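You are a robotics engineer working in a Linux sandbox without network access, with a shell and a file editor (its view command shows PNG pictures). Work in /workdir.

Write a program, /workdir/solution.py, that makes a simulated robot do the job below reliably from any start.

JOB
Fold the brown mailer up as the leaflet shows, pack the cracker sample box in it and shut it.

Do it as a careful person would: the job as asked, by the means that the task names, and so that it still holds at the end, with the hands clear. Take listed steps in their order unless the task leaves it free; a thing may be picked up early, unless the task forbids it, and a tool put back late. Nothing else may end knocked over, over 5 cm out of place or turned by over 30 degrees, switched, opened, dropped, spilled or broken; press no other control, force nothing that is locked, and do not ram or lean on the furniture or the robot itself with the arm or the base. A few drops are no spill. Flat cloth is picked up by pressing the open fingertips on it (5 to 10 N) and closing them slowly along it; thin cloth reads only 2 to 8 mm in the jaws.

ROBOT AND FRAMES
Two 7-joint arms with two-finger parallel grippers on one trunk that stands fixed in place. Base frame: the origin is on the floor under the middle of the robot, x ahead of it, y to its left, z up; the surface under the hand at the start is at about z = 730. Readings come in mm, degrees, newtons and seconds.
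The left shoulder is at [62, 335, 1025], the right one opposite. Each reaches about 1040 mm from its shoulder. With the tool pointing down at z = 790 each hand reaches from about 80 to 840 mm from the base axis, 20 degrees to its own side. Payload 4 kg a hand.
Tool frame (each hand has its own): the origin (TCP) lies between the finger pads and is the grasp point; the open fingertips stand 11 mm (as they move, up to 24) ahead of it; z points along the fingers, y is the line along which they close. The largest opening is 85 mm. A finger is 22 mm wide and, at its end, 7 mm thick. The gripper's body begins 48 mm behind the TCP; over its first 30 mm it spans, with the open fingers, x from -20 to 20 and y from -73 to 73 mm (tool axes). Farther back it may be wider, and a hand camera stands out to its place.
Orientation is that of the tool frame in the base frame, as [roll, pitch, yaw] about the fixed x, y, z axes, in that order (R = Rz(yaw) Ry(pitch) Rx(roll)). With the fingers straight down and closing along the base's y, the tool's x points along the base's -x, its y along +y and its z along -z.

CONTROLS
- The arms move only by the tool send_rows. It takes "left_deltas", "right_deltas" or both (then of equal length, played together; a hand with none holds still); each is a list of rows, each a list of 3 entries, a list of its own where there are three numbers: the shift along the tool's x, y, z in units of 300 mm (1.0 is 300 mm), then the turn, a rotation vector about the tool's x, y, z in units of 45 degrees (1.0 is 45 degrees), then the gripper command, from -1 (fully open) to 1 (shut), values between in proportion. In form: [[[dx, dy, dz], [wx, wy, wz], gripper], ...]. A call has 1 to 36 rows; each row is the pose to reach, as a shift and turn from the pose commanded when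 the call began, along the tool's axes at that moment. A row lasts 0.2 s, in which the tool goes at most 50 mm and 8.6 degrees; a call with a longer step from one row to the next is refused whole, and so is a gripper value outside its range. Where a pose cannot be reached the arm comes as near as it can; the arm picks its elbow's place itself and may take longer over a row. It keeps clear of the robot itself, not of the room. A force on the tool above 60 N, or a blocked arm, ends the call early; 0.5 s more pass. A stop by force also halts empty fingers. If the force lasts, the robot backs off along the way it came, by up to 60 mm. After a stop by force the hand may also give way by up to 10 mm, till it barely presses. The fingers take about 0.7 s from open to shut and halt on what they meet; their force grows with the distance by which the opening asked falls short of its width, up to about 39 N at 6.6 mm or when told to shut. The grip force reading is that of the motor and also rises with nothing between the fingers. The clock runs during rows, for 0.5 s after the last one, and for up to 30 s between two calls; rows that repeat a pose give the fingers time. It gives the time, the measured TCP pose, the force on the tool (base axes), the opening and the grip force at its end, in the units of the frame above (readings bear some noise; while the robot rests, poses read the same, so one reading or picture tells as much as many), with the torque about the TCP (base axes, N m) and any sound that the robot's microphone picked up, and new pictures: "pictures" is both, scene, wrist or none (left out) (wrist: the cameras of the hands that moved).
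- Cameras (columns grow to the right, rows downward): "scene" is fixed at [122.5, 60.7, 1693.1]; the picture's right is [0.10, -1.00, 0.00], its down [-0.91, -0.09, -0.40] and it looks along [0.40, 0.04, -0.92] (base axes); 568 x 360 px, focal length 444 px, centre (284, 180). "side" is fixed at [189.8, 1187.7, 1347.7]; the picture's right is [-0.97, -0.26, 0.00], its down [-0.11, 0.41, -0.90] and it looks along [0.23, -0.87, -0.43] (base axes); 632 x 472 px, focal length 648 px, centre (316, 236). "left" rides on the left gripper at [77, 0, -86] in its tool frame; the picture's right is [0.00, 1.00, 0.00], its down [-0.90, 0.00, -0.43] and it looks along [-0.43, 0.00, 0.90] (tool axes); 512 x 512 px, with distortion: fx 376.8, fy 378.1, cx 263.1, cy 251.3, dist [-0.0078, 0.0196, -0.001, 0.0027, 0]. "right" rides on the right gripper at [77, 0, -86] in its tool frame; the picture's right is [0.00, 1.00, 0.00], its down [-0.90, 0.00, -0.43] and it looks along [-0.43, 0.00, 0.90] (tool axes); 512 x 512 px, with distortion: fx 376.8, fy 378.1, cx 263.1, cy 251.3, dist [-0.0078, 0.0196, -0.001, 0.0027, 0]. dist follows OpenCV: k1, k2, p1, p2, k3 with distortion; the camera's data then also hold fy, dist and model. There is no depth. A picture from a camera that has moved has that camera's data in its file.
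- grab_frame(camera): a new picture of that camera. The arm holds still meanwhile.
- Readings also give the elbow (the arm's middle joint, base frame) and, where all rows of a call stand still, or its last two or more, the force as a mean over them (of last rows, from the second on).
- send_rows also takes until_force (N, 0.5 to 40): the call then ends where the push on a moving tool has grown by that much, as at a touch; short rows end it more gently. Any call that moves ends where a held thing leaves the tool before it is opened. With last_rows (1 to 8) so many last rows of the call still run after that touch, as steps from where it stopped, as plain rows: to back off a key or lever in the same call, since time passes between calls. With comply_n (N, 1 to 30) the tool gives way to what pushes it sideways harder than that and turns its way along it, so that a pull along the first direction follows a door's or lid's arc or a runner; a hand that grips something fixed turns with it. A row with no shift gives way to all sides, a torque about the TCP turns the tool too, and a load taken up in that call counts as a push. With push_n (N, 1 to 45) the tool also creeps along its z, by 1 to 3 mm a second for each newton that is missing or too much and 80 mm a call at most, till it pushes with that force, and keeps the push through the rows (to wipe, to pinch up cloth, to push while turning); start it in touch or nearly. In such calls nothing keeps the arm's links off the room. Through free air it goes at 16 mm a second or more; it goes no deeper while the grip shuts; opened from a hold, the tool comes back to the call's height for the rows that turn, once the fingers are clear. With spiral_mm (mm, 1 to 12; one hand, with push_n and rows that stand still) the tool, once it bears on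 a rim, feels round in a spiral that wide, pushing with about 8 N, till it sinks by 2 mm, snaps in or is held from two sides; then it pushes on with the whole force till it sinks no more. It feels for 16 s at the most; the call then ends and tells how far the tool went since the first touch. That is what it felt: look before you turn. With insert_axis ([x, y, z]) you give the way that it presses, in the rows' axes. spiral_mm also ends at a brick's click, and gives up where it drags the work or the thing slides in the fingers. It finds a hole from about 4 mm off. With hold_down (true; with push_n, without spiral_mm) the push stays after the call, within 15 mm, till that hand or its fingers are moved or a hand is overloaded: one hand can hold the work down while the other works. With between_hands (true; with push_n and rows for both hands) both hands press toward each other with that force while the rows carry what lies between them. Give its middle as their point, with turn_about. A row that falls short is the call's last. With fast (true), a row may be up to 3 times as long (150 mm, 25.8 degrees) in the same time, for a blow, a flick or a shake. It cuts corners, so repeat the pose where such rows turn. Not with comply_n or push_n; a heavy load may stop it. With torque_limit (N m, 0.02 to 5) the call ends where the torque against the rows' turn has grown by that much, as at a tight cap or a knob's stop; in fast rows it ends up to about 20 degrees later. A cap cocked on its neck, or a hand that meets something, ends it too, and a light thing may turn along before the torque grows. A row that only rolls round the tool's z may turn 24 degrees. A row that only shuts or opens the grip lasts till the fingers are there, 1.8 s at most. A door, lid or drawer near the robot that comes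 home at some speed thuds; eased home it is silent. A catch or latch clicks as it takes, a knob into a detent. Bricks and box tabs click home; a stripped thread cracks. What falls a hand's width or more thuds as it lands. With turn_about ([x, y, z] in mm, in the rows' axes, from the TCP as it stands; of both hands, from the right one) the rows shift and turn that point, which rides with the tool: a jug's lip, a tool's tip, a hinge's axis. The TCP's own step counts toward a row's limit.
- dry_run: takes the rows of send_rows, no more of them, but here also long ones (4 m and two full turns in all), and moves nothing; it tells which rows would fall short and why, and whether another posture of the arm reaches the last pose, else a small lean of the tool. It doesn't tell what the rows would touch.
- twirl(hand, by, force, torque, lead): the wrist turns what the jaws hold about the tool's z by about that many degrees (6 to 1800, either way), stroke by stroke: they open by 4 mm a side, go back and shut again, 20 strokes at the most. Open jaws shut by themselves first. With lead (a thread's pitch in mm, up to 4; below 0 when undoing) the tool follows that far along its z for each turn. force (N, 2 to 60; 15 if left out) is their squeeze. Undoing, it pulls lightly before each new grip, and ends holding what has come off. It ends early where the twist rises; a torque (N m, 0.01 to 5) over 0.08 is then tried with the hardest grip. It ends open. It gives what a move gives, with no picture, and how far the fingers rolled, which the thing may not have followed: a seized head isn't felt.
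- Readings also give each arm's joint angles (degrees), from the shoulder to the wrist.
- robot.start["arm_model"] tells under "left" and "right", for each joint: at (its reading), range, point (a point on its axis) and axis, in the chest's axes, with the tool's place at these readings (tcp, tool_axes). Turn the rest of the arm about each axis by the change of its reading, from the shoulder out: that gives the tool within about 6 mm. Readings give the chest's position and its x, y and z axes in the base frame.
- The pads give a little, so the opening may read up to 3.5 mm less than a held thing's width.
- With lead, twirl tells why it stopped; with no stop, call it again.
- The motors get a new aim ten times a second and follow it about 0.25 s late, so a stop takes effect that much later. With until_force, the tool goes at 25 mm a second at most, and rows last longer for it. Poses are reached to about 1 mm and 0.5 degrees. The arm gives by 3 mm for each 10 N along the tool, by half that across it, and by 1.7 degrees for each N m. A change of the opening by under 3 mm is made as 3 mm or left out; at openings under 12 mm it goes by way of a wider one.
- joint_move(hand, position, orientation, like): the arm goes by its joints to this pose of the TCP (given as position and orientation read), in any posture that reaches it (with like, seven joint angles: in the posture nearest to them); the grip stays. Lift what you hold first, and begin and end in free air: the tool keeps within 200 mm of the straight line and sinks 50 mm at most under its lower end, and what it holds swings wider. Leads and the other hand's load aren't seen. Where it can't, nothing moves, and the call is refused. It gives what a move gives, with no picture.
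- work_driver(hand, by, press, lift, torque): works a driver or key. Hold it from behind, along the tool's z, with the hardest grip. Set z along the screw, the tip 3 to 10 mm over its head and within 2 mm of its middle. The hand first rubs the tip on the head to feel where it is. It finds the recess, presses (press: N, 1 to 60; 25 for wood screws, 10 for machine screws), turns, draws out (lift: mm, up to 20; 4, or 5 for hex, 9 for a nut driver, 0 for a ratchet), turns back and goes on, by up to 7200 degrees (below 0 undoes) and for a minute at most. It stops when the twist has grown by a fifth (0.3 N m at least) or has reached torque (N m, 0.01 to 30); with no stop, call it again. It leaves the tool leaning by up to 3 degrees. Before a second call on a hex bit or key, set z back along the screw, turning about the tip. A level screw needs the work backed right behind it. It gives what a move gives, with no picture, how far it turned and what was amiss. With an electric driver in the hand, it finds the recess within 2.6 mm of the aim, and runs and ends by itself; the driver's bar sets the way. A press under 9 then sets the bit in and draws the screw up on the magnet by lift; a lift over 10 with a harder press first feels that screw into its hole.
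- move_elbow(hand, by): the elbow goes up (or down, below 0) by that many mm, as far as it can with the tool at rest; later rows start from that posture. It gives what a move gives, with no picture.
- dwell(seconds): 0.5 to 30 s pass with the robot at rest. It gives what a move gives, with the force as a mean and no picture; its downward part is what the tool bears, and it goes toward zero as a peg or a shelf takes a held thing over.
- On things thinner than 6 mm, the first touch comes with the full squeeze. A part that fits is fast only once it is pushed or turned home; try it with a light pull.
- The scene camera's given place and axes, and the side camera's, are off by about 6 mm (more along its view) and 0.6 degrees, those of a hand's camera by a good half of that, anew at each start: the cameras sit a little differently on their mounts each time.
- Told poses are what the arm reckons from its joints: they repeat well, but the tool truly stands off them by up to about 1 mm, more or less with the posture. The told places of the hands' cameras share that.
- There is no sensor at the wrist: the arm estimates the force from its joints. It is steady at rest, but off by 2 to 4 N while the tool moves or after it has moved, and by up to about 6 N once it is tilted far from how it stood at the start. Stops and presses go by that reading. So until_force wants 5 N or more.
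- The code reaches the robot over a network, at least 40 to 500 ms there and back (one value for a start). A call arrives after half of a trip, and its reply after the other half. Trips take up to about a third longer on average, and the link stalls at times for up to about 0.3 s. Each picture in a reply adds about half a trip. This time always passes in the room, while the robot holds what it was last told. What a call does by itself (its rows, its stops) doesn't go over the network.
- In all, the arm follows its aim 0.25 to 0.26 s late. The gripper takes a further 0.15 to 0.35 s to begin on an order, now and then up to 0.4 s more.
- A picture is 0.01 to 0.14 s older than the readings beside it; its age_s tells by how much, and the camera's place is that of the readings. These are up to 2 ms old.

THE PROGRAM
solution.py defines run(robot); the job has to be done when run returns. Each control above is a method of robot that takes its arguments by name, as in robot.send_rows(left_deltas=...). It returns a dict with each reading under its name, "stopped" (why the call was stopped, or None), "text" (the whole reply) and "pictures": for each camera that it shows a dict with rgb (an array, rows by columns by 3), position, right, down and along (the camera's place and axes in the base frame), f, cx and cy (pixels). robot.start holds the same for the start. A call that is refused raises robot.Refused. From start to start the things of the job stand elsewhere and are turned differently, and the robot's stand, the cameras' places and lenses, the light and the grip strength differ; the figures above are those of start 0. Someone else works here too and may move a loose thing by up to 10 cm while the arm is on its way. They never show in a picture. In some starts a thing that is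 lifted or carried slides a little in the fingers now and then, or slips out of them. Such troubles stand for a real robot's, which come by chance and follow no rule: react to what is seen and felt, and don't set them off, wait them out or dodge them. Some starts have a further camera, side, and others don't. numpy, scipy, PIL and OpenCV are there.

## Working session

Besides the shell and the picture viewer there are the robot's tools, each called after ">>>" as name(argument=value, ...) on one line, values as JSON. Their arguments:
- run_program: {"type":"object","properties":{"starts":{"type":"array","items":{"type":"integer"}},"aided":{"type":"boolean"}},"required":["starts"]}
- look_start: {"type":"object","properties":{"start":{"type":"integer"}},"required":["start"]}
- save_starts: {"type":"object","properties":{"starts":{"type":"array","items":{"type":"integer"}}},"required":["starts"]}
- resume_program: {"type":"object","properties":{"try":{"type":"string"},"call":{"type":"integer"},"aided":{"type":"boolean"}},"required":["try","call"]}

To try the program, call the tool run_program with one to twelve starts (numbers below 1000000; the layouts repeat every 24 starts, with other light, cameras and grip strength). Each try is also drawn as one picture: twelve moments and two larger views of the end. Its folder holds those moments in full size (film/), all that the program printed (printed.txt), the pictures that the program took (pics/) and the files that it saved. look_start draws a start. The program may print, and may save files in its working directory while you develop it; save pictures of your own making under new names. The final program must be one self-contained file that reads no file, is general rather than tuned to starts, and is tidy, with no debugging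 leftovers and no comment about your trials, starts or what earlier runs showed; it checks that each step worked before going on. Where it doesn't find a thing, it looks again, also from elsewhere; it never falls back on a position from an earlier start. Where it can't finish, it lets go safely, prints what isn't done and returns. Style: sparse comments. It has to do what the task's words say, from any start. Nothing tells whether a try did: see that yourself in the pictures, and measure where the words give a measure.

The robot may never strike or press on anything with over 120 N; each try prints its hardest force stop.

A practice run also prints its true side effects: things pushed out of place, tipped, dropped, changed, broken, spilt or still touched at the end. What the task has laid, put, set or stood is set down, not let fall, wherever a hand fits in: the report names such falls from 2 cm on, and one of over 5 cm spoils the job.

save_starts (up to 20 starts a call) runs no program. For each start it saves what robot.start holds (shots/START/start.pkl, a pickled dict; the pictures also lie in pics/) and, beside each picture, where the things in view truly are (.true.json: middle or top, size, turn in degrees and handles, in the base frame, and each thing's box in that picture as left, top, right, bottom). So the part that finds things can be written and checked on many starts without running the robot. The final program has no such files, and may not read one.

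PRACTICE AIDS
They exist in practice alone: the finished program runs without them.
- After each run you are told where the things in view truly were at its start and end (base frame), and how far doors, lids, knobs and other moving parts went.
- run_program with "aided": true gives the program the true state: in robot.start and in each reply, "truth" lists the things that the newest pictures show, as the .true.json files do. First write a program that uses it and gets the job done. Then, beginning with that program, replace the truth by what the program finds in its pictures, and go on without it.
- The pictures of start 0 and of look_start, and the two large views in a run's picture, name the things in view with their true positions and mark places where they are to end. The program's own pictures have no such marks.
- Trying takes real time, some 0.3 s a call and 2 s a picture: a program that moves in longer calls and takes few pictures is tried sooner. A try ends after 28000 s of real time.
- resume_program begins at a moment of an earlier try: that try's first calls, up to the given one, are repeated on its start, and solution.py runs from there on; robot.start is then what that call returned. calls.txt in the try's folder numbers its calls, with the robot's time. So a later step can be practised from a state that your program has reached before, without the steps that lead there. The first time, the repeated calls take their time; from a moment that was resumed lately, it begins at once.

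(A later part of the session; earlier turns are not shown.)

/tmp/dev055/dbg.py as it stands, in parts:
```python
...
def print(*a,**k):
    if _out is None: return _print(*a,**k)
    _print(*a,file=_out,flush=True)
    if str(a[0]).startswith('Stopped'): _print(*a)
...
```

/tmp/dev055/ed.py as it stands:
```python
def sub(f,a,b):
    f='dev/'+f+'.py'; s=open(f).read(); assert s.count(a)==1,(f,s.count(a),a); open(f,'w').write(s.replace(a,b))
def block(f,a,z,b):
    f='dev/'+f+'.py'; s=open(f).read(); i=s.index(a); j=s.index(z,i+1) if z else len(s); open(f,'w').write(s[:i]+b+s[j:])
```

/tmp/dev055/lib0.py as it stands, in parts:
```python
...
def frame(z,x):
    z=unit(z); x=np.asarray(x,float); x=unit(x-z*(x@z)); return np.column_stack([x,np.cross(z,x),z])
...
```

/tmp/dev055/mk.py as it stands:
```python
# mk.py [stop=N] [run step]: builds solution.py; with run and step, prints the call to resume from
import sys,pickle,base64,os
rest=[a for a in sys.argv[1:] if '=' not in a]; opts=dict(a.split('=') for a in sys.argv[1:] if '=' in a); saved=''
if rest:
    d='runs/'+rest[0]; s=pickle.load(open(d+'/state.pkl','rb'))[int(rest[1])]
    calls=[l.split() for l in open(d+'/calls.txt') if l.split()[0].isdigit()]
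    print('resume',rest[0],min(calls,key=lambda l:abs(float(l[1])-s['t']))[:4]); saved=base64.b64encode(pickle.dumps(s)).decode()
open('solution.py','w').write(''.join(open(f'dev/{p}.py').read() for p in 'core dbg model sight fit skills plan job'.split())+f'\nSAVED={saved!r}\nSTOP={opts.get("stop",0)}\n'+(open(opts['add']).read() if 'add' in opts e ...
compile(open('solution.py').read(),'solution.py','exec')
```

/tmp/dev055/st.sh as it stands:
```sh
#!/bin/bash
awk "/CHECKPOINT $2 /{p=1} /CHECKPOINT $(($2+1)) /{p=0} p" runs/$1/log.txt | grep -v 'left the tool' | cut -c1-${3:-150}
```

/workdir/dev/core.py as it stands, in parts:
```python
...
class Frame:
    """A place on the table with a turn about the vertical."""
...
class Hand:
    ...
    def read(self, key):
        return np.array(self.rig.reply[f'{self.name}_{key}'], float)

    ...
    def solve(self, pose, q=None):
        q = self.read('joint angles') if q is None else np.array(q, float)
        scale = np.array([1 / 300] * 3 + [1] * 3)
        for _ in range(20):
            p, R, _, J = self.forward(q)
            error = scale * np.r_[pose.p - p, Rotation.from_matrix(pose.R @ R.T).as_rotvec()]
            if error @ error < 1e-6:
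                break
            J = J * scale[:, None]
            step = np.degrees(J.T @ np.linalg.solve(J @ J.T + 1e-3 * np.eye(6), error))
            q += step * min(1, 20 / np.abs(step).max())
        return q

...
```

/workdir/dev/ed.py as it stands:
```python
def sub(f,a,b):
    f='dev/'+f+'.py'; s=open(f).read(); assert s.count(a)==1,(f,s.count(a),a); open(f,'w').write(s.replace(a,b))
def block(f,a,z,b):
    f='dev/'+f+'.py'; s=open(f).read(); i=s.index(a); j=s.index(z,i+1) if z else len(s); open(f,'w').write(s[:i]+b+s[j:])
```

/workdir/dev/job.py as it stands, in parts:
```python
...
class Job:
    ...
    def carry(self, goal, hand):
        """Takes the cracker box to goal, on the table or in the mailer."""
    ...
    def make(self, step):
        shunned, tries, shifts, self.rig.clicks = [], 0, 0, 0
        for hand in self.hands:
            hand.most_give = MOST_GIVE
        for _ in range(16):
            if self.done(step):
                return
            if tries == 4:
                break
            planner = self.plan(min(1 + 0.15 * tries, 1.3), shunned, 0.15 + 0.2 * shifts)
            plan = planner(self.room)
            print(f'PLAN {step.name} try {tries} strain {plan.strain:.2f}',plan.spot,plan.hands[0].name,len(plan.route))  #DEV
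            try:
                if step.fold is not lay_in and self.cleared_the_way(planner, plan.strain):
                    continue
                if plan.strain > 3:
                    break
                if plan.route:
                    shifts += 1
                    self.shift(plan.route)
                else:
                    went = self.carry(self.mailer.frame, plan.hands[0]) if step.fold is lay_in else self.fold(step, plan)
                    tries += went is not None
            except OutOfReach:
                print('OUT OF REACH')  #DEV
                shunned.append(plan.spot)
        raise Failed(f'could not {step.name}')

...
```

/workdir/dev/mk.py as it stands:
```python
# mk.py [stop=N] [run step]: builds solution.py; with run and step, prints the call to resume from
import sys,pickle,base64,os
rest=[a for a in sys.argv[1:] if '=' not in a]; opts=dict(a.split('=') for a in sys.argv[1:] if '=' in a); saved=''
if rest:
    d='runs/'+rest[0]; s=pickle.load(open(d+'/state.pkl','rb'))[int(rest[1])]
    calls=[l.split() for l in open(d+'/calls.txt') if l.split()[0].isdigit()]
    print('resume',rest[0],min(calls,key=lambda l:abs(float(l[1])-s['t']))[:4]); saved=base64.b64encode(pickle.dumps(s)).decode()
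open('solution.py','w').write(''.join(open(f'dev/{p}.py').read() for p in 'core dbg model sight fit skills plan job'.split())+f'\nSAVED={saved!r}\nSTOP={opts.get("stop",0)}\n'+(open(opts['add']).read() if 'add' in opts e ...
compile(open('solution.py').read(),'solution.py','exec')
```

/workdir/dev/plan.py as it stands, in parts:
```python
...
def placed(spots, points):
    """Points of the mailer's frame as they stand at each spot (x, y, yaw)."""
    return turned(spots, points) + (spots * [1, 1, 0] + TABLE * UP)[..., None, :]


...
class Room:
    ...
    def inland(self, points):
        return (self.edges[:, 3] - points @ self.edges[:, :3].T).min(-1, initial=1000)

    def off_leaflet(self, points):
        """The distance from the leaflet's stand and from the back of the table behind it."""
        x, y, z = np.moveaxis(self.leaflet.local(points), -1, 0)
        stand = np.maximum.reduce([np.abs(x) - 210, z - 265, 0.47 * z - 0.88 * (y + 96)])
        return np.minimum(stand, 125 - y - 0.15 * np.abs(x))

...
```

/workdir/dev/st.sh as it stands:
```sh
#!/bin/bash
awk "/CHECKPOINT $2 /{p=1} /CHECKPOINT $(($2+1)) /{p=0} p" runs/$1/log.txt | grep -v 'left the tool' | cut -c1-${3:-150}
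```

```bash
cd /workdir && dev/st.sh 061_start1120 7 190; grep -n " cr " runs/061_start1120/log.txt | cut -c1-170 | head; echo; dev/st.sh 061_start1149 0 | tail -42;  dev/st.sh 061_start1243 0 | grep -A22 "PLAN.* 0$" | head -24
```

```text
CHECKPOINT 7 532.2 [array([ 48,  14,  47,  94, -24,  69, -83]), array([ 48,  14,  47,  94, -23,  69, -85])]
PLAN pack the cracker box try 0 strain 0.15 [460.  60. -90.] right 1
CHECK 544s [489.9   0.1 -90. ] 0.54 err 1.1 0.5 0.2 
  546s l 1 -61 79 d1 g31.9/0 F 1 1 0 |  | 0 0 -0 
  548s l 0 -61 22 d1 g31.5/0 F -1 0 2 |  | 0 0 -0 
  550s l 0 -61 17 d1 g2.7/16 F 0 0 3 |  | -1 0 0 
CHECK 551s [490.    0.  -89.7] 0.53 err 0.6 0.6 -0.0 
  556s l -61 -91 17 d1 g2.7/16 F 0 1 1 |  | -62 -30 0 
  557s l -61 -91 18 d1 g31.9/0 F 0 1 0 |  | -62 -30 0 
  559s l -61 -91 79 d1 g31.9/0 F 0 0 0 |  | -62 -30 0 
MEASURE 567s [460.4  60.1 -89.5] 0.85 err -0.9 -0.4 -0.5 
  crackers [ 653.7 -165.   -44. ] 0.30 err [-1.   0.5 -2. ] 0
PLAN pack the cracker box try 0 strain 0.00 [460.4  60.1 -89.5] right 0
  crackers [ 653.2 -165.5  -44. ] 0.51 err [-1.1 -0.2 -2. ] 0
CHECK 579s [460.2  59.9 -89.5] 0.92 err -1.1 -0.1 -0.5 
  580s r 227 191 85 d0 g85.3/0 F 1 -1 -1 |  | -1 0 -0 
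   >> stopped in row 3 (right hand): the force on the tool changed by as much as was asked; the commanded pose now lies on the row's line, as far along as the tool got
  584s r 224 194 27 d0 g86.1/0 F 0 -1 2 |  | -1 0 -0  cr 694 -169 744 -42 0
ABORT at 1 air False
MEASURE 596s [460.3  60.1 -89.5] 0.86 err -0.9 -0.3 -0.5 
  crackers [ 704.7 -178.   -46. ] 0.29 err [-1.1 -0.9 -4. ] 0
  crackers [ 704.9 -178.4  -46. ] 0.29 err [-0.7 -1.1 -4. ] 0
PLAN pack the cracker box try 1 strain 0.00 [460.3  60.1 -89.5] right 0
  crackers [ 704.4 -178.9  -42. ] 0.51 err [-0.8 -1.8  0. ] 0
CHECK 610s [460.2  59.6 -89.5] 0.93 err -1.4 -0.2 -0.5 
  611s r 241 242 84 d1 g85.3/0 F 1 1 -1 |  | -1 0 -1 
  615s r 241 243 14 d1 g85.3/0 F 1 -1 1 |  | -1 0 -1 
  617s r 241 243 4 d1 g55.2/20 F 1 -1 0 |  | -1 0 -1 
CHECK 618s [460.2  59.9 -89.6] 0.94 err -1.1 -0.2 -0.4 
  622s r 241 0 75 d1 g55.2/20 F 1 1 -1 |  | -1 0 -1  cr 456 -167 814 -65 0
  625s r 0 0 72 d1 g55.2/20 F 0 0 -2 |  | -1 0 -0  cr 460 76 812 -86 0
HELD 626s [460.3  60.1 -89.5] 0.00 err -0.5 0.1 -0.2 
  in hand [ 1. -0. -0.]
  630s r 2 0 7 d1 g55.2/20 F 0 0 -1 |  | -1 0 -0  cr 460 74 747 -87 0
  632s r 2 0 8 d1 g63.2/0 F 0 -1 0 |  | 0 1 -0 
  633s r 1 0 79 d1 g64.5/0 F 0 0 -1 |  | 0 1 -0 
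MEASURE 642s [461.2  60.  -89.5] 0.86 err 0.0 0.8 -0.5 
  crackers [ 604.9 -181.4  172. ] 0.00 err [ 247.5  130.3 -101. ] 0
  crackers [461.8  59.6 -89. ] 0.43 err [-0.5  0.1 -2. ] 0
9:  28s l 8 40 82 d0 g30.4/0 F -2 0 -1 |  | -1 0 -0  cr 643 -156 744 -42 0
222:  584s r 224 194 27 d0 g86.1/0 F 0 -1 2 |  | -1 0 -0  cr 694 -169 744 -42 0
234:  622s r 241 0 75 d1 g55.2/20 F 1 1 -1 |  | -1 0 -1  cr 456 -167 814 -65 0
235:  625s r 0 0 72 d1 g55.2/20 F 0 0 -2 |  | -1 0 -0  cr 460 76 812 -86 0
238:  630s r 2 0 7 d1 g55.2/20 F 0 0 -1 |  | -1 0 -0  cr 460 74 747 -87 0
277:  734s l -79 90 125 d1 g44.1/0 F -4 2 -2 | L=-25 lw=107 | 2 2 -2  cr 463 71 748 -88 0
289:  763s l -38 -62 33 d1 g2.7/17 F -1 1 1 |  | -1 -1 0  cr 460 73 747 -86 0
307:  822s l -136 100 16 d1 g2.7/16 F 0 0 -1 |  | -90 60 -131  cr 530 142 747 143 0
320:  858s l 103 0 126 d1 g84.8/0 F -1 1 -2 |  | 0 -7 -0  cr 535 147 747 143 0
322:  865s l 0 -45 68 d4 g50.0/1 F -1 -8 0 | L=66 T=134 | 1 5 -0  cr 526 138 747 143 0

MEASURE 63s [ 611.1  124.1 -126.8] 0.96 err -0.4 0.4 0.2 F=0
  crackers [ 578.1 -140.5  108. ] 0.38 err [ 2.5  0.2 -1. ] 0
PLAN fold the front wall up try 0 strain 0.10 [ 611.1  124.1 -126.8] left 0
CHECK 69s [ 611.3  124.1 -126.9] 0.85 err -0.2 0.2 0.3 
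  70s r -8 40 83 d0 g30.5/0 F -1 2 1 |  | 0 0 0 
  73s r -8 40 20 d1 g30.5/0 F -1 2 2 |  | 0 0 0 
  75s r -8 40 10 d31 g31.2/3 F -2 2 32 |  | 0 0 0 
CHECK 76s [ 611.2  123.9 -126.8] 0.82 err -0.5 0.1 0.3 
  82s l 0 -135 13 d1 g40.0/0 F 0 0 -1 |  | 0 0 0 
  83s l 1 -131 0 d2 g40.0/0 F -1 0 2 |  | 0 0 0 
  84s l 2 -126 0 d7 g40.0/0 F 1 -10 6 |  | 0 0 0 
  86s r -8 35 10 d31 g26.0/12 F 1 6 34 |  | 0 1 0 
  88s l 2 -125 0 d13 g40.0/0 F -1 -17 5 |  | 0 1 0 
  88s l 2 -125 0 d13 g40.0/0 F -2 -18 5 |  | 0 1 0 
  91s l 3 -89 44 d1 g40.0/0 F 1 -1 -2 | F=12 | 0 5 -0 
  92s r -8 38 10 d30 g32.0/4 F 0 0 34 |  | 0 5 -0 
  95s l 3 -131 7 d2 g40.0/0 F 1 0 0 |  | 0 5 -0 
  103s l -14 -34 7 d1 g40.0/0 F -1 0 5 |  | 0 5 -0 
  105s l 2 -114 71 d1 g40.0/0 F -2 -1 2 |  | 0 5 -0 
  109s r -8 40 82 d0 g30.8/0 F -2 3 2 |  | 1 5 0 
MEASURE 115s [ 613.9  120.  -127. ] 0.90 err -0.7 0.3 0.3 F=11 lfe=0(-20) rfe=0(-20)
  crackers [ 577.6 -141.   110. ] 0.37 err [2.2 0.8 1. ] 0
PLAN fold the front wall up try 1 strain 0.09 [ 613.9  120.  -127. ] left 0
CHECK 121s [ 614.2  120.  -127. ] 0.80 err -0.5 0.0 0.4 
  122s r -8 40 83 d1 g29.5/0 F -2 1 1 |  | -1 0 0 
  126s r -8 41 20 d1 g29.5/0 F -2 1 1 |  | -1 0 0 
  127s r -8 40 10 d31 g30.5/2 F -1 1 34 |  | -1 0 0 
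CHECK 129s [ 614.3  120.2 -127. ] 0.76 err -0.6 0.2 0.2 
  135s l 0 -136 13 d1 g40.5/0 F -2 0 0 |  | -1 0 0 
  136s l 0 -133 0 d2 g40.5/0 F 0 -3 3 |  | -1 0 0 
  137s l 0 -125 0 d6 g40.5/1 F -1 -11 7 |  | -1 0 0 
  138s r -8 39 10 d33 g31.2/6 F -2 9 32 |  | -1 0 0 
  139s l 0 -125 0 d14 g40.5/1 F 0 -22 8 |  | -1 0 0 
  140s l 0 -125 0 d14 g40.5/0 F -1 -25 9 |  | -1 1 0 
  143s l 2 -92 43 d4 g40.5/0 F 0 -7 1 | F=65 | -1 5 0 
  144s r -8 40 10 d31 g30.8/4 F 0 0 34 |  | -1 5 0 
  147s l 1 -132 7 d1 g40.5/0 F -1 1 1 | F=31 | -1 5 0 
  154s l -18 -33 15 d9 g40.0/2 F -1 -5 14 | F=151 lfe=-46 rfe=-46 | -1 5 0 
  157s l 0 -115 70 d1 g39.5/0 F 0 0 1 | F=85 lfe=-20 rfe=-20 | -1 5 0 
  160s r -8 40 83 d0 g29.5/0 F -3 1 1 |  | 0 4 0 
MEASURE 166s [ 616.4  116.8 -127. ] 0.96 err -0.6 0.5 0.2 F=85
  crackers [ 579.1 -141.5  109. ] 0.36 err [ 1.3 -0.5  0. ] 0
PLAN fold the front wall up try 0 strain 0.07 [580.7  58.5 -26.2] right 0
CHECK 141s [580.9  58.6 -26.3] 0.82 err 1.3 0.2 0.3 
  142s l 0 32 83 d1 g30.5/0 F -3 1 1 |  | 2 0 0 
  145s l 0 32 20 d1 g30.5/0 F -2 0 2 |  | 2 0 0 
  148s l 0 32 10 d25 g30.5/2 F -3 -2 34 |  | 2 0 0 
CHECK 150s [580.9  58.1 -26.3] 0.82 err 1.1 0.7 0.3 
  156s r 2 -135 12 d3 g40.0/0 F -2 -1 2 |  | 2 0 0 
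  157s r 2 -132 0 d3 g40.0/0 F 0 0 5 |  | 2 0 0 
  158s r 2 -125 1 d7 g40.3/1 F -1 -14 11 |  | 1 1 0 
  159s l 0 32 10 d25 g30.0/4 F -5 9 35 |  | 1 1 0 
  160s r 2 -125 1 d13 g40.3/1 F -1 -22 10 |  | 1 1 0 
  161s r 2 -125 1 d13 g40.3/1 F -3 -22 11 |  | 1 1 0 
  165s r 2 -88 42 d2 g40.0/0 F -2 -2 0 | F=2 | 2 5 0 
  166s l 0 33 9 d24 g31.9/4 F -5 2 36 |  | 2 5 0 
  168s r 4 -131 6 d2 g40.0/0 F -1 -2 2 |  | 2 5 0 
  176s r 1 -34 8 d4 g40.0/0 F 1 -3 8 |  | 2 5 0 
  178s r 4 -114 70 d1 g40.0/0 F 0 2 -1 |  | 2 5 0 
  181s l -1 33 83 d1 g30.5/0 F -2 1 0 |  | 2 5 0 
MEASURE 188s [583.1  62.7 -26.3] 0.83 err 1.6 0.7 0.2 F=2 lfe=0(-20) rfe=0(-20)
  crackers [369. -29. -47.] 0.27 err [-2.2 -0.7  1. ] 0
PLAN fold the front wall up try 1 strain 0.08 [583.1  62.7 -26.3] right 0
CHECK 193s [583.1  63.  -26.4] 0.72 err 1.7 0.3 0.3 
  194s l 0 32 83 d1 g30.0/0 F -1 2 1 |  | 2 1 0 
  197s l 0 33 20 d1 g30.0/0 F -1 1 1 |  | 2 1 0 
```

```bash
cd /workdir && grep -h "^PLAN.* 0$" runs/05[5689]*/log.txt runs/061*/log.txt | sed 's/ strain.*//' | sort | uniq -c | grep -v "try 0"; grep -n "tries == 4\|range(16)" dev/job.py
python3 - <<'E'
exec(open('dev/ed.py').read())
sub('job','tries == 4','tries == 6')
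sub('job','for _ in range(16):','for _ in range(20):')
E
cat > dev/inj2.py <<'E'

# scratch: before packing, the robot itself puts the cracker box at an awkward place
_make=Job.make; _survey=Job.survey; INJ={}
def awkward(room,mailer,reach,yaw):
    S=np.array(list(product(range(200,900,10),range(-550,400,10),[yaw])),float); P=placed(S,list(product((-70,40),(-27,27),[0])))
    ok=(room.inland(P).min(1)>12)&(room.off_leaflet(P).min(1)>20)&(np.linalg.norm(S[:,:2]-mailer.frame.o[:2],axis=1)>215)&(np.linalg.norm(S[:,:2]-room.crackers.o[:2],axis=1)<200)
    S=S[ok]; d=np.min([np.linalg.norm(S[:,:2]-h.shoulder[:2],axis=1) for h in room.hands],0)
    k=(np.abs(d-reach)+.05*np.linalg.norm(S[:,:2]-room.crackers.o[:2],axis=1)).argmin(); return Frame(*S[k]),d[k]
def survey(self):
    _survey(self); K={(543,148):(715,-42),(574,232):(750,25),(619,154):(745,109),(601,-102):(200,-154),(634,-165):(200,-164),(626,218):(760,-130)}
    INJ['k']=next((v for k,v in K.items() if np.linalg.norm(self.mailer.frame.o[:2]-k)<7),None)
Job.survey=survey
def make(self,step):
    if step.fold is lay_in and INJ['k']:
        place,d=awkward(self.room,self.mailer,*INJ['k']); print('The injection:',place.spot,round(d))
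        hand=min(self.hands,key=lambda h:np.linalg.norm(place.o-h.shoulder))
        for _ in range(3):
            with suppress(OutOfReach):
                if self.carry(place,hand): break
    return _make(self,step)
Job.make=make
E
python3 dev/mk.py add=dev/inj2.py; python3 -c "
for s in [1264,1271,1293,1301,1340,1356,1374,1409,1426,1443]: print(s,s%24,end='; ')"
```

```text
      1 PLAN bend the right wing in try 1
      4 PLAN fold the front wall up try 1
      1 PLAN lift the lid off the table try 1
      4 PLAN pack the cracker box try 1
      1 PLAN roll the left wall over and lock it try 1
      1 PLAN roll the left wall over and lock it try 2
      1 PLAN roll the right wall over and lock it try 1
      2 PLAN turn the left ears in try 1
258:        for _ in range(16):
261:            if tries == 4:
1264 16; 1271 23; 1293 21; 1301 5; 1340 20; 1356 12; 1374 6; 1409 17; 1426 10; 1443 3; 
```

>>> run_program(starts=[1264,1271,1293,1301,1340,1356,1374,1409,1426,1443], aided=true)

```text
start 1264: the program ran to its end; ended at 826 s after 432 calls; force stops 0; side effects: none; picture: runs/062_start1264/film.png
truly, at the start (base frame, mm): brown mailer middle [543.0, 148.0, 731.0], turned -44.0 degrees; cracker sample box middle [643.0, -156.0, 744.0], turned -42.0 degrees; brown mailer inside top [546.0, 150.0, 733.0], turned -44.0 degrees; brown mailer left inner wall middle [411.0, 276.0, 731.0], turned to 0.0 degrees (shut 90.0, open 0.0); brown mailer left wall top middle [432.0, 256.0, 731.0], turned to 0.0 degrees (shut 90.0, open 0.0); brown mailer left back ear middle [516.0, 295.0, 731.0], turned to 0.0 degrees (shut 90.0, open 0.0); brown mailer left outer wall middle [454.0, 235.0, 731.0], turned to 0.0 degrees (shut 90.0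, open 0.0); brown mailer left front ear middle [395.0, 171.0, 731.0], turned to -0.0 degrees (shut 90.0, open 0.0); brown mailer left lid wing middle [590.0, 348.0, 731.0], turned to 0.0 degrees (shut 90.0, open 0.0); brown mailer back wall middle [605.0, 211.0, 731.0], turned to -0.0 degrees (shut 90.0, open 0.0); brown mailer lid middle [665.0, 272.0, 731.0], turned to -0.0 degrees (shut 90.0, open 0.0); brown mailer front wall middle [482.0, 85.0, 731.0], turned to 0.0 degrees (shut 90.0, open 0.0); brown mailer right front ear middle [570.0, 0.0, 731.0], turned to -0.0 degrees (shut 90.0, open 0.0); brown mailer tuck flap middle [723.0, 332.0, 731.0], turned to -0.0 degrees (shut 90.0, open 0.0); brown mailer right back ear middle [691.0, 124.0, 731.0], turned to 0.0 degrees (shut 90.0, open 0.0); brown mailer right outer wall middle [632.0, 60.0, 731.0], turned to 0.0 degrees (shut 90.0, open 0.0)
truly, at the end (base frame, mm): brown mailer middle [519.0, 151.0, 731.0], turned 140.0 degrees; cracker sample box middle [533.0, 143.0, 747.0], turned 140.0 degrees; brown mailer inside top [517.0, 148.0, 733.0], turned 140.0 degrees; brown mailer right wall top middle [447.0, 213.0, 785.0], turned to 83.1 degrees (shut 90.0, open 0.0); brown mailer right front ear middle [469.0, 239.0, 757.0], turned to 89.5 degrees (shut 90.0, open 0.0); brown mailer right lid wing middle [454.0, 208.0, 763.0], turned to 92.6 degrees (shut 90.0, open 0.0); brown mailer right outer wall middle [444.0, 215.0, 758.0], turned to 89.5 degrees (shut 90.0, open 0.0); brown mailer right inner wall middle [449.0, 210.0, 759.0], turned to 96.1 degrees (shut 90.0, open 0.0); brown mailer lid middle [519.0, 151.0, 782.0], turned to 90.8 degrees (shut 90.0, open 0.0); brown mailer right back ear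 middle [425.0, 187.0, 756.0], turned to 89.6 degrees (shut 90.0, open 0.0); brown mailer front wall middle [559.0, 199.0, 758.0], turned to 89.0 degrees (shut 90.0, open 0.0); brown mailer tuck flap middle [557.0, 196.0, 757.0], turned to 88.8 degrees (shut 90.0, open 0.0); brown mailer left wall top middle [592.0, 90.0, 785.0], turned to 79.1 degrees (shut 90.0, open 0.0); brown mailer left back ear middle [570.0, 64.0, 756.0], turned to 89.6 degrees (shut 90.0, open 0.0); brown mailer back wall middle [480.0, 105.0, 758.0], turned to 91.4 degrees (shut 90.0, open 0.0); brown mailer left lid wing middle [586.0, 96.0, 763.0], turned to 92.1 degrees (shut 90.0, open 0.0)
truly, parts that move: brown mailer left inner wall turns from 90 (shut) to 0 (open) degrees: 0 at the start, 0 to 140.6 on the way, 100 at the end; brown mailer left wall top turns from 90 (shut) to 0 (open) degrees: 0 at the start, 0 to 80.9 on the way, 79.1 at the end; brown mailer left back ear turns from 90 (shut) to 0 (open) degrees: 0 at the start, -60.4 to 145.6 on the way, 89.6 at the end; brown mailer left outer wall turns from 90 (shut) to 0 (open) degrees: 0 at the start, 0 to 90.6 on the way, 89.6 at the end; brown mailer left front ear turns from 90 (shut) to 0 (open) degrees: -0 at the start, -49.9 to 150.3 on the way, 89.5 at the end; brown mailer left lid wing turns from 90 (shut) to 0 (open) degrees: 0 at the start, -0.7 to 159.9 on the way, 92.1 at the end; brown mailer back wall turns from 90 (shut) to 0 (open) degrees: -0 at the start, -0 to 155.5 on the way, 91.4 at the end; brown mailer lid turns from 90 (shut) to 0 (open) degrees: -0 at the start, -65.4 to 90.8 on the way, 90.8 at the end

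start 1271: the program ran to its end; ended at 1110 s after 542 calls; force stops 0; side effects: none; picture: runs/062_start1271/film.png
truly, at the start (base frame, mm): brown mailer middle [574.0, 232.0, 731.0], turned -123.0 degrees; cracker sample box middle [613.0, -67.0, 744.0], turned -31.0 degrees; brown mailer inside top [578.0, 230.0, 733.0], turned -123.0 degrees; brown mailer front wall middle [501.0, 280.0, 731.0], turned to 0.0 degrees (shut 90.0, open 0.0); brown mailer right front ear middle [435.0, 178.0, 731.0], turned to -0.0 degrees (shut 90.0, open 0.0); brown mailer left front ear middle [569.0, 382.0, 731.0], turned to -0.0 degrees (shut 90.0, open 0.0); brown mailer right outer wall middle [506.0, 128.0, 731.0], turned to 0.0 degrees (shut 90.0, open 0.0); brown mailer left outer wall middle [643.0, 337.0, 731.0], turned to 0.0 degrees (shut 90.0, open 0.0); brown mailer right wall top middle [489.0, 103.0, 731.0], turned to 0.0 degrees (shut 90.0, open 0.0); brown mailer left wall top middle [659.0, 362.0, 731.0], turned to 0.0 degrees (shut 90.0, open 0.0); brown mailer right inner wall middle [473.0, 78.0, 731.0], turned to 0.0 degrees (shut 90.0, open 0.0); brown mailer back wall middle [648.0, 184.0, 731.0], turned to -0.0 degrees (shut 90.0, open 0.0); brown mailer left inner wall middle [675.0, 386.0, 731.0], turned to 0.0 degrees (shut 90.0, open 0.0); brown mailer right back ear middle [580.0, 83.0, 731.0], turned to 0.0 degrees (shut 90.0, open 0.0); brown mailer left back ear middle [714.0, 287.0, 731.0], turned to 0.0 degrees (shut 90.0, open 0.0); brown mailer lid middle [720.0, 137.0, 731.0], turned to -0.0 degrees (shut 90.0, open 0.0)
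truly, at the end (base frame, mm): brown mailer middle [489.0, 62.0, 731.0], turned 130.0 degrees; cracker sample box middle [479.0, 74.0, 747.0], turned -49.0 degrees; brown mailer inside top [486.0, 59.0, 733.0], turned 130.0 degrees; brown mailer right wall top middle [428.0, 135.0, 785.0], turned to 77.7 degrees (shut 90.0, open 0.0); brown mailer right front ear middle [454.0, 157.0, 757.0], turned to 89.5 degrees (shut 90.0, open 0.0); brown mailer right lid wing middle [434.0, 129.0, 763.0], turned to 92.0 degrees (shut 90.0, open 0.0); brown mailer right inner wall middle [430.0, 132.0, 760.0], turned to 101.3 degrees (shut 90.0, open 0.0); brown mailer right outer wall middle [426.0, 138.0, 758.0], turned to 89.6 degrees (shut 90.0, open 0.0); brown mailer left wall top middle [550.0, -11.0, 785.0], turned to 78.5 degrees (shut 90.0, open 0.0); brown mailer lid middle [489.0, 62.0, 782.0], turned to 90.8 degrees (shut 90.0, open 0.0); brown mailer right back ear middle [402.0, 113.0, 756.0], turned to 89.6 degrees (shut 90.0, open 0.0); brown mailer left back ear middle [524.0, -33.0, 756.0], turned to 89.6 degrees (shut 90.0, open 0.0); brown mailer front wall middle [536.0, 102.0, 758.0], turned to 89.0 degrees (shut 90.0, open 0.0); brown mailer tuck flap middle [534.0, 100.0, 757.0], turned to 88.8 degrees (shut 90.0, open 0.0); brown mailer left lid wing middle [545.0, -4.0, 763.0], turned to 91.6 degrees (shut 90.0, open 0.0); brown mailer left inner wall middle [548.0, -8.0, 760.0], turned to 100.5 degrees (shut 90.0, open 0.0)
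truly, parts that move: brown mailer front wall turns from 90 (shut) to 0 (open) degrees: 0 at the start, 0 to 151.7 on the way, 89 at the end; brown mailer right front ear turns from 90 (shut) to 0 (open) degrees: -0 at the start, -48.1 to 151.4 on the way, 89.5 at the end; brown mailer left front ear turns from 90 (shut) to 0 (open) degrees: -0 at the start, -48.1 to 150.4 on the way, 89.5 at the end; brown mailer right outer wall turns from 90 (shut) to 0 (open) degrees: 0 at the start, 0 to 90.6 on the way, 89.6 at the end; brown mailer left outer wall turns from 90 (shut) to 0 (open) degrees: 0 at the start, 0 to 90.6 on the way, 89.6 at the end; brown mailer right wall top turns from 90 (shut) to 0 (open) degrees: 0 at the start, 0 to 80.9 on the way, 77.7 at the end; brown mailer left wall top turns from 90 (shut) to 0 (open) degrees: 0 at the start, 0 to 80.3 on the way, 78.5 at the end; brown mailer right inner wall turns from 90 (shut) to 0 (open) degrees: 0 at the start, 0 to 137.6 on the way, 101.3 at the end

start 1293: the program ran to its end; ended at 995 s after 542 calls; force stops 0; side effects: none; picture: runs/062_start1293/film.png
truly, at the start (base frame, mm): brown mailer middle [619.0, 154.0, 731.0], turned -115.0 degrees; cracker sample box middle [584.0, -157.0, 744.0], turned 109.0 degrees; brown mailer inside top [623.0, 152.0, 733.0], turned -115.0 degrees; brown mailer right inner wall middle [542.0, -13.0, 731.0], turned to 0.0 degrees (shut 90.0, open 0.0); brown mailer right wall top middle [555.0, 13.0, 731.0], turned to 0.0 degrees (shut 90.0, open 0.0); brown mailer left front ear middle [592.0, 301.0, 731.0], turned to -0.0 degrees (shut 90.0, open 0.0); brown mailer front wall middle [540.0, 191.0, 731.0], turned to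 0.0 degrees (shut 90.0, open 0.0); brown mailer right outer wall middle [567.0, 41.0, 731.0], turned to 0.0 degrees (shut 90.0, open 0.0); brown mailer right back ear middle [647.0, 7.0, 731.0], turned to 0.0 degrees (shut 90.0, open 0.0); brown mailer right front ear middle [490.0, 79.0, 731.0], turned to -0.0 degrees (shut 90.0, open 0.0); brown mailer right lid wing middle [735.0, -16.0, 731.0], turned to 0.0 degrees (shut 90.0, open 0.0); brown mailer left outer wall middle [672.0, 268.0, 731.0], turned to 0.0 degrees (shut 90.0, open 0.0); brown mailer left wall top middle [684.0, 295.0, 731.0], turned to 0.0 degrees (shut 90.0, open 0.0); brown mailer left inner wall middle [696.0, 321.0, 731.0], turned to 0.0 degrees (shut 90.0, open 0.0); mailer leaflet middle [869.0, -247.0, 863.0], turned -129.0 degrees; brown mailer back wall middle [699.0, 117.0, 731.0], turned to -0.0 degrees (shut 90.0, open 0.0)
truly, at the end (base frame, mm): brown mailer middle [491.0, -61.0, 731.0], turned 50.0 degrees; cracker sample box middle [505.0, -48.0, 747.0], turned -132.0 degrees; brown mailer inside top [488.0, -58.0, 733.0], turned 50.0 degrees; brown mailer left wall top middle [430.0, -134.0, 785.0], turned to 78.4 degrees (shut 90.0, open 0.0); brown mailer left front ear middle [457.0, -156.0, 757.0], turned to 89.5 degrees (shut 90.0, open 0.0); brown mailer left lid wing middle [437.0, -127.0, 763.0], turned to 94.5 degrees (shut 90.0, open 0.0); brown mailer left inner wall middle [432.0, -131.0, 760.0], turned to 100.7 degrees (shut 90.0, open 0.0); brown mailer left outer wall middle [428.0, -136.0, 758.0], turned to 89.6 degrees (shut 90.0, open 0.0); brown mailer right wall top middle [552.0, 12.0, 785.0], turned to 78.9 degrees (shut 90.0, open 0.0); brown mailer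 lid middle [491.0, -61.0, 782.0], turned to 90.8 degrees (shut 90.0, open 0.0); brown mailer left back ear middle [404.0, -112.0, 756.0], turned to 89.6 degrees (shut 90.0, open 0.0); brown mailer right back ear middle [527.0, 34.0, 756.0], turned to 89.6 degrees (shut 90.0, open 0.0); brown mailer front wall middle [539.0, -101.0, 758.0], turned to 89.0 degrees (shut 90.0, open 0.0); brown mailer tuck flap middle [536.0, -99.0, 757.0], turned to 88.8 degrees (shut 90.0, open 0.0); brown mailer right lid wing middle [547.0, 4.0, 763.0], turned to 95.1 degrees (shut 90.0, open 0.0); brown mailer right inner wall middle [550.0, 9.0, 760.0], turned to 100.2 degrees (shut 90.0, open 0.0)
truly, parts that move: brown mailer right inner wall turns from 90 (shut) to 0 (open) degrees: 0 at the start, 0 to 131.5 on the way, 100.2 at the end; brown mailer right wall top turns from 90 (shut) to 0 (open) degrees: 0 at the start, 0 to 80.7 on the way, 78.9 at the end; brown mailer left front ear turns from 90 (shut) to 0 (open) degrees: -0 at the start, -46.3 to 154 on the way, 89.5 at the end; brown mailer front wall turns from 90 (shut) to 0 (open) degrees: 0 at the start, 0 to 151.3 on the way, 89 at the end; brown mailer right outer wall turns from 90 (shut) to 0 (open) degrees: 0 at the start, 0 to 90.5 on the way, 89.6 at the end; brown mailer right back ear turns from 90 (shut) to 0 (open) degrees: 0 at the start, -60 to 144.8 on the way, 89.6 at the end; brown mailer right front ear turns from 90 (shut) to 0 (open) degrees: -0 at the start, -46.3 to 149.1 on the way, 89.5 at the end; brown mailer right lid wing turns from 90 (shut) to 0 (open) degrees: 0 at the start, -0.4 to 165.1 on the way, 95.1 at the end

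start 1301: the program ran to its end; ended at 883 s after 468 calls; force stops 0; side effects: none; picture: runs/062_start1301/film.png
truly, at the start (base frame, mm): brown mailer middle [601.0, -102.0, 731.0], turned -83.0 degrees; cracker sample box middle [317.0, -142.0, 744.0], turned -154.0 degrees; brown mailer inside top [605.0, -101.0, 733.0], turned -83.0 degrees; brown mailer left inner wall middle [580.0, 81.0, 731.0], turned to 0.0 degrees (shut 90.0, open 0.0); brown mailer left wall top middle [583.0, 52.0, 731.0], turned to 0.0 degrees (shut 90.0, open 0.0); brown mailer left outer wall middle [587.0, 22.0, 731.0], turned to 0.0 degrees (shut 90.0, open 0.0); brown mailer left front ear middle [501.0, 10.0, 731.0], turned to -0.0 degrees (shut 90.0, open 0.0); brown mailer left back ear middle [673.0, 29.0, 731.0], turned to 0.0 degrees (shut 90.0, open 0.0); brown mailer right front ear middle [528.0, -233.0, 731.0], turned to -0.0 degrees (shut 90.0, open 0.0); brown mailer front wall middle [514.0, -112.0, 731.0], turned to 0.0 degrees (shut 90.0, open 0.0); brown mailer left lid wing middle [764.0, 24.0, 731.0], turned to 0.0 degrees (shut 90.0, open 0.0); brown mailer right wall top middle [618.0, -256.0, 731.0], turned to 0.0 degrees (shut 90.0, open 0.0); brown mailer right outer wall middle [615.0, -226.0, 731.0], turned to 0.0 degrees (shut 90.0, open 0.0); brown mailer right inner wall middle [622.0, -285.0, 731.0], turned to 0.0 degrees (shut 90.0, open 0.0); brown mailer back wall middle [688.0, -92.0, 731.0], turned to -0.0 degrees (shut 90.0, open 0.0); mailer leaflet middle [692.0, -435.0, 863.0], turned -154.0 degrees
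truly, at the end (base frame, mm): brown mailer middle [520.0, -149.0, 731.0], turned 40.0 degrees; cracker sample box middle [507.0, -161.0, 747.0], turned 40.0 degrees; brown mailer inside top [517.0, -146.0, 733.0], turned 40.0 degrees; brown mailer left wall top middle [447.0, -210.0, 785.0], turned to 79.2 degrees (shut 90.0, open 0.0); brown mailer left front ear middle [469.0, -237.0, 757.0], turned to 89.5 degrees (shut 90.0, open 0.0); brown mailer left lid wing middle [454.0, -205.0, 763.0], turned to 91.9 degrees (shut 90.0, open 0.0); brown mailer left inner wall middle [450.0, -208.0, 760.0], turned to 99.9 degrees (shut 90.0, open 0.0); brown mailer left outer wall middle [444.0, -212.0, 758.0], turned to 89.6 degrees (shut 90.0, open 0.0); brown mailer lid middle [520.0, -149.0, 782.0], turned to 90.8 degrees (shut 90.0, open 0.0); brown mailer left back ear middle [425.0, -184.0, 756.0], turned to 89.6 degrees (shut 90.0, open 0.0); brown mailer front wall middle [560.0, -197.0, 758.0], turned to 89.1 degrees (shut 90.0, open 0.0); brown mailer tuck flap middle [558.0, -195.0, 757.0], turned to 88.7 degrees (shut 90.0, open 0.0); brown mailer right wall top middle [593.0, -89.0, 785.0], turned to 80.4 degrees (shut 90.0, open 0.0); brown mailer right back ear middle [572.0, -63.0, 756.0], turned to 89.6 degrees (shut 90.0, open 0.0); brown mailer back wall middle [481.0, -103.0, 758.0], turned to 91.4 degrees (shut 90.0, open 0.0); mailer leaflet middle [692.0, -435.0, 863.0], turned -154.0 degrees
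truly, parts that move: brown mailer left inner wall turns from 90 (shut) to 0 (open) degrees: 0 at the start, 0 to 140.1 on the way, 99.9 at the end; brown mailer left wall top turns from 90 (shut) to 0 (open) degrees: 0 at the start, 0 to 80.8 on the way, 79.2 at the end; brown mailer left outer wall turns from 90 (shut) to 0 (open) degrees: 0 at the start, 0 to 90.6 on the way, 89.6 at the end; brown mailer left front ear turns from 90 (shut) to 0 (open) degrees: -0 at the start, -50.4 to 147.9 on the way, 89.5 at the end; brown mailer left back ear turns from 90 (shut) to 0 (open) degrees: 0 at the start, -62.9 to 143.4 on the way, 89.6 at the end; brown mailer right front ear turns from 90 (shut) to 0 (open) degrees: -0 at the start, -50.4 to 153.9 on the way, 89.5 at the end; brown mailer front wall turns from 90 (shut) to 0 (open) degrees: 0 at the start, 0 to 152.4 on the way, 89.1 at the end; brown mailer left lid wing turns from 90 (shut) to 0 (open) degrees: 0 at the start, -0.2 to 159.9 on the way, 91.9 at the end

start 1340: the program ran to its end; ended at 902 s after 492 calls; force stops 0; side effects: none; picture: runs/062_start1340/film.png
truly, at the start (base frame, mm): brown mailer middle [634.0, -165.0, 731.0], turned -66.0 degrees; cracker sample box middle [387.0, -286.0, 744.0], turned -164.0 degrees; brown mailer inside top [638.0, -163.0, 733.0], turned -66.0 degrees; brown mailer left front ear middle [505.0, -89.0, 731.0], turned to -0.0 degrees (shut 90.0, open 0.0); brown mailer left inner wall middle [559.0, 3.0, 731.0], turned to 0.0 degrees (shut 90.0, open 0.0); brown mailer left wall top middle [571.0, -23.0, 731.0], turned to 0.0 degrees (shut 90.0, open 0.0); brown mailer left outer wall middle [583.0, -51.0, 731.0],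 turned to 0.0 degrees (shut 90.0, open 0.0); brown mailer front wall middle [554.0, -201.0, 731.0], turned to 0.0 degrees (shut 90.0, open 0.0); brown mailer left back ear middle [664.0, -18.0, 731.0], turned to 0.0 degrees (shut 90.0, open 0.0); brown mailer right front ear middle [604.0, -312.0, 731.0], turned to -0.0 degrees (shut 90.0, open 0.0); mailer leaflet middle [799.0, -446.0, 863.0], turned -149.0 degrees
truly, at the end (base frame, mm): brown mailer middle [613.0, -53.0, 731.0], turned -100.0 degrees; cracker sample box middle [387.0, -286.0, 744.0], turned -164.0 degrees; brown mailer inside top [617.0, -54.0, 733.0], turned -100.0 degrees; brown mailer right lid wing middle [708.0, -179.0, 828.0], turned to 0.0 degrees (shut 90.0, open 0.0); brown mailer right inner wall middle [584.0, -214.0, 765.0], turned to 63.9 degrees (shut 90.0, open 0.0); brown mailer left front ear middle [596.0, 49.0, 758.0], turned to 85.3 degrees (shut 90.0, open 0.0); brown mailer left lid wing middle [747.0, 31.0, 828.0], turned to 0.0 degrees (shut 90.0, open 0.0); brown mailer right front ear middle [558.0, -149.0, 758.0], turned to 69.4 degrees (shut 90.0, open 0.0); brown mailer right back ear middle [636.0, -158.0, 762.0], turned to 80.4 degrees (shut 90.0, open 0.0); brown mailer right wall top middle [585.0, -205.0, 739.0], turned to 5.1 degrees (shut 90.0, open 0.0); brown mailer tuck flap middle [783.0, -84.0, 886.0], turned to -0.9 degrees (shut 90.0, open 0.0); brown mailer left back ear middle [672.0, 38.0, 762.0], turned to 80.0 degrees (shut 90.0, open 0.0); brown mailer right outer wall middle [591.0, -176.0, 735.0], turned to 6.9 degrees (shut 90.0, open 0.0); brown mailer lid middle [726.0, -74.0, 827.0], turned to -30.3 degrees (shut 90.0, open 0.0); brown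 mailer left inner wall middle [647.0, 128.0, 732.0], turned to 0.0 degrees (shut 90.0, open 0.0); brown mailer left wall top middle [642.0, 99.0, 732.0], turned to 0.0 degrees (shut 90.0, open 0.0)
truly, parts that move: brown mailer left front ear turns from 90 (shut) to 0 (open) degrees: -0 at the start, -73.8 to 151.9 on the way, 85.3 at the end; brown mailer left inner wall turns from 90 (shut) to 0 (open) degrees: 0 at the start, 0 to 0 on the way, 0 at the end; brown mailer left wall top turns from 90 (shut) to 0 (open) degrees: 0 at the start, 0 to 0 on the way, 0 at the end; brown mailer left outer wall turns from 90 (shut) to 0 (open) degrees: 0 at the start, 0 to 1.1 on the way, 0 at the end; brown mailer front wall turns from 90 (shut) to 0 (open) degrees: 0 at the start, 0 to 159.5 on the way, 87.4 at the end; brown mailer left back ear turns from 90 (shut) to 0 (open) degrees: 0 at the start, -55.3 to 143.1 on the way, 80 at the end; brown mailer right front ear turns from 90 (shut) to 0 (open) degrees: -0 at the start, -73.8 to 154.3 on the way, 69.4 at the end; brown mailer right inner wall turns from 90 (shut) to 0 (open) degrees: 0 at the start, 0 to 121.4 on the way, 63.9 at the end
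Stopped: could not roll the right wall over and lock it. Not done: roll the right wall over and lock it, roll the left wall over and lock it, pack the cracker box, bend the right wing in, bend the left wing in, bend the tuck flap in, shut the lid.

start 1356: the program ran to its end; ended at 1124 s after 537 calls; force stops 0; side effects: none; picture: runs/062_start1356/film.png
truly, at the start (base frame, mm): brown mailer middle [626.0, 218.0, 731.0], turned -154.0 degrees; cracker sample box middle [539.0, -47.0, 744.0], turned -171.0 degrees; brown mailer inside top [628.0, 214.0, 733.0], turned -154.0 degrees; brown mailer front wall middle [587.0, 296.0, 731.0], turned to 0.0 degrees (shut 90.0, open 0.0); brown mailer right lid wing middle [609.0, 12.0, 731.0], turned to 0.0 degrees (shut 90.0, open 0.0); brown mailer left front ear middle [697.0, 350.0, 731.0], turned to -0.0 degrees (shut 90.0, open 0.0); brown mailer right back ear middle [555.0, 86.0, 731.0], turned to 0.0 degrees (shut 90.0, open 0.0); brown mailer right front ear middle [478.0, 241.0, 731.0], turned to -0.0 degrees (shut 90.0, open 0.0); brown mailer tuck flap middle [741.0, -13.0, 731.0], turned to -0.0 degrees (shut 90.0, open 0.0); brown mailer left outer wall middle [738.0, 273.0, 731.0], turned to 0.0 degrees (shut 90.0, open 0.0); brown mailer lid middle [704.0, 62.0, 731.0], turned to -0.0 degrees (shut 90.0, open 0.0); brown mailer left wall top middle [765.0, 287.0, 731.0], turned to 0.0 degrees (shut 90.0, open 0.0); brown mailer right inner wall middle [461.0, 136.0, 731.0], turned to 0.0 degrees (shut 90.0, open 0.0); brown mailer left inner wall middle [791.0, 300.0, 731.0], turned to 0.0 degrees (shut 90.0, open 0.0); brown mailer right wall top middle [487.0,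 149.0, 731.0], turned to 0.0 degrees (shut 90.0, open 0.0); brown mailer right outer wall middle [514.0, 162.0, 731.0], turned to 0.0 degrees (shut 90.0, open 0.0)
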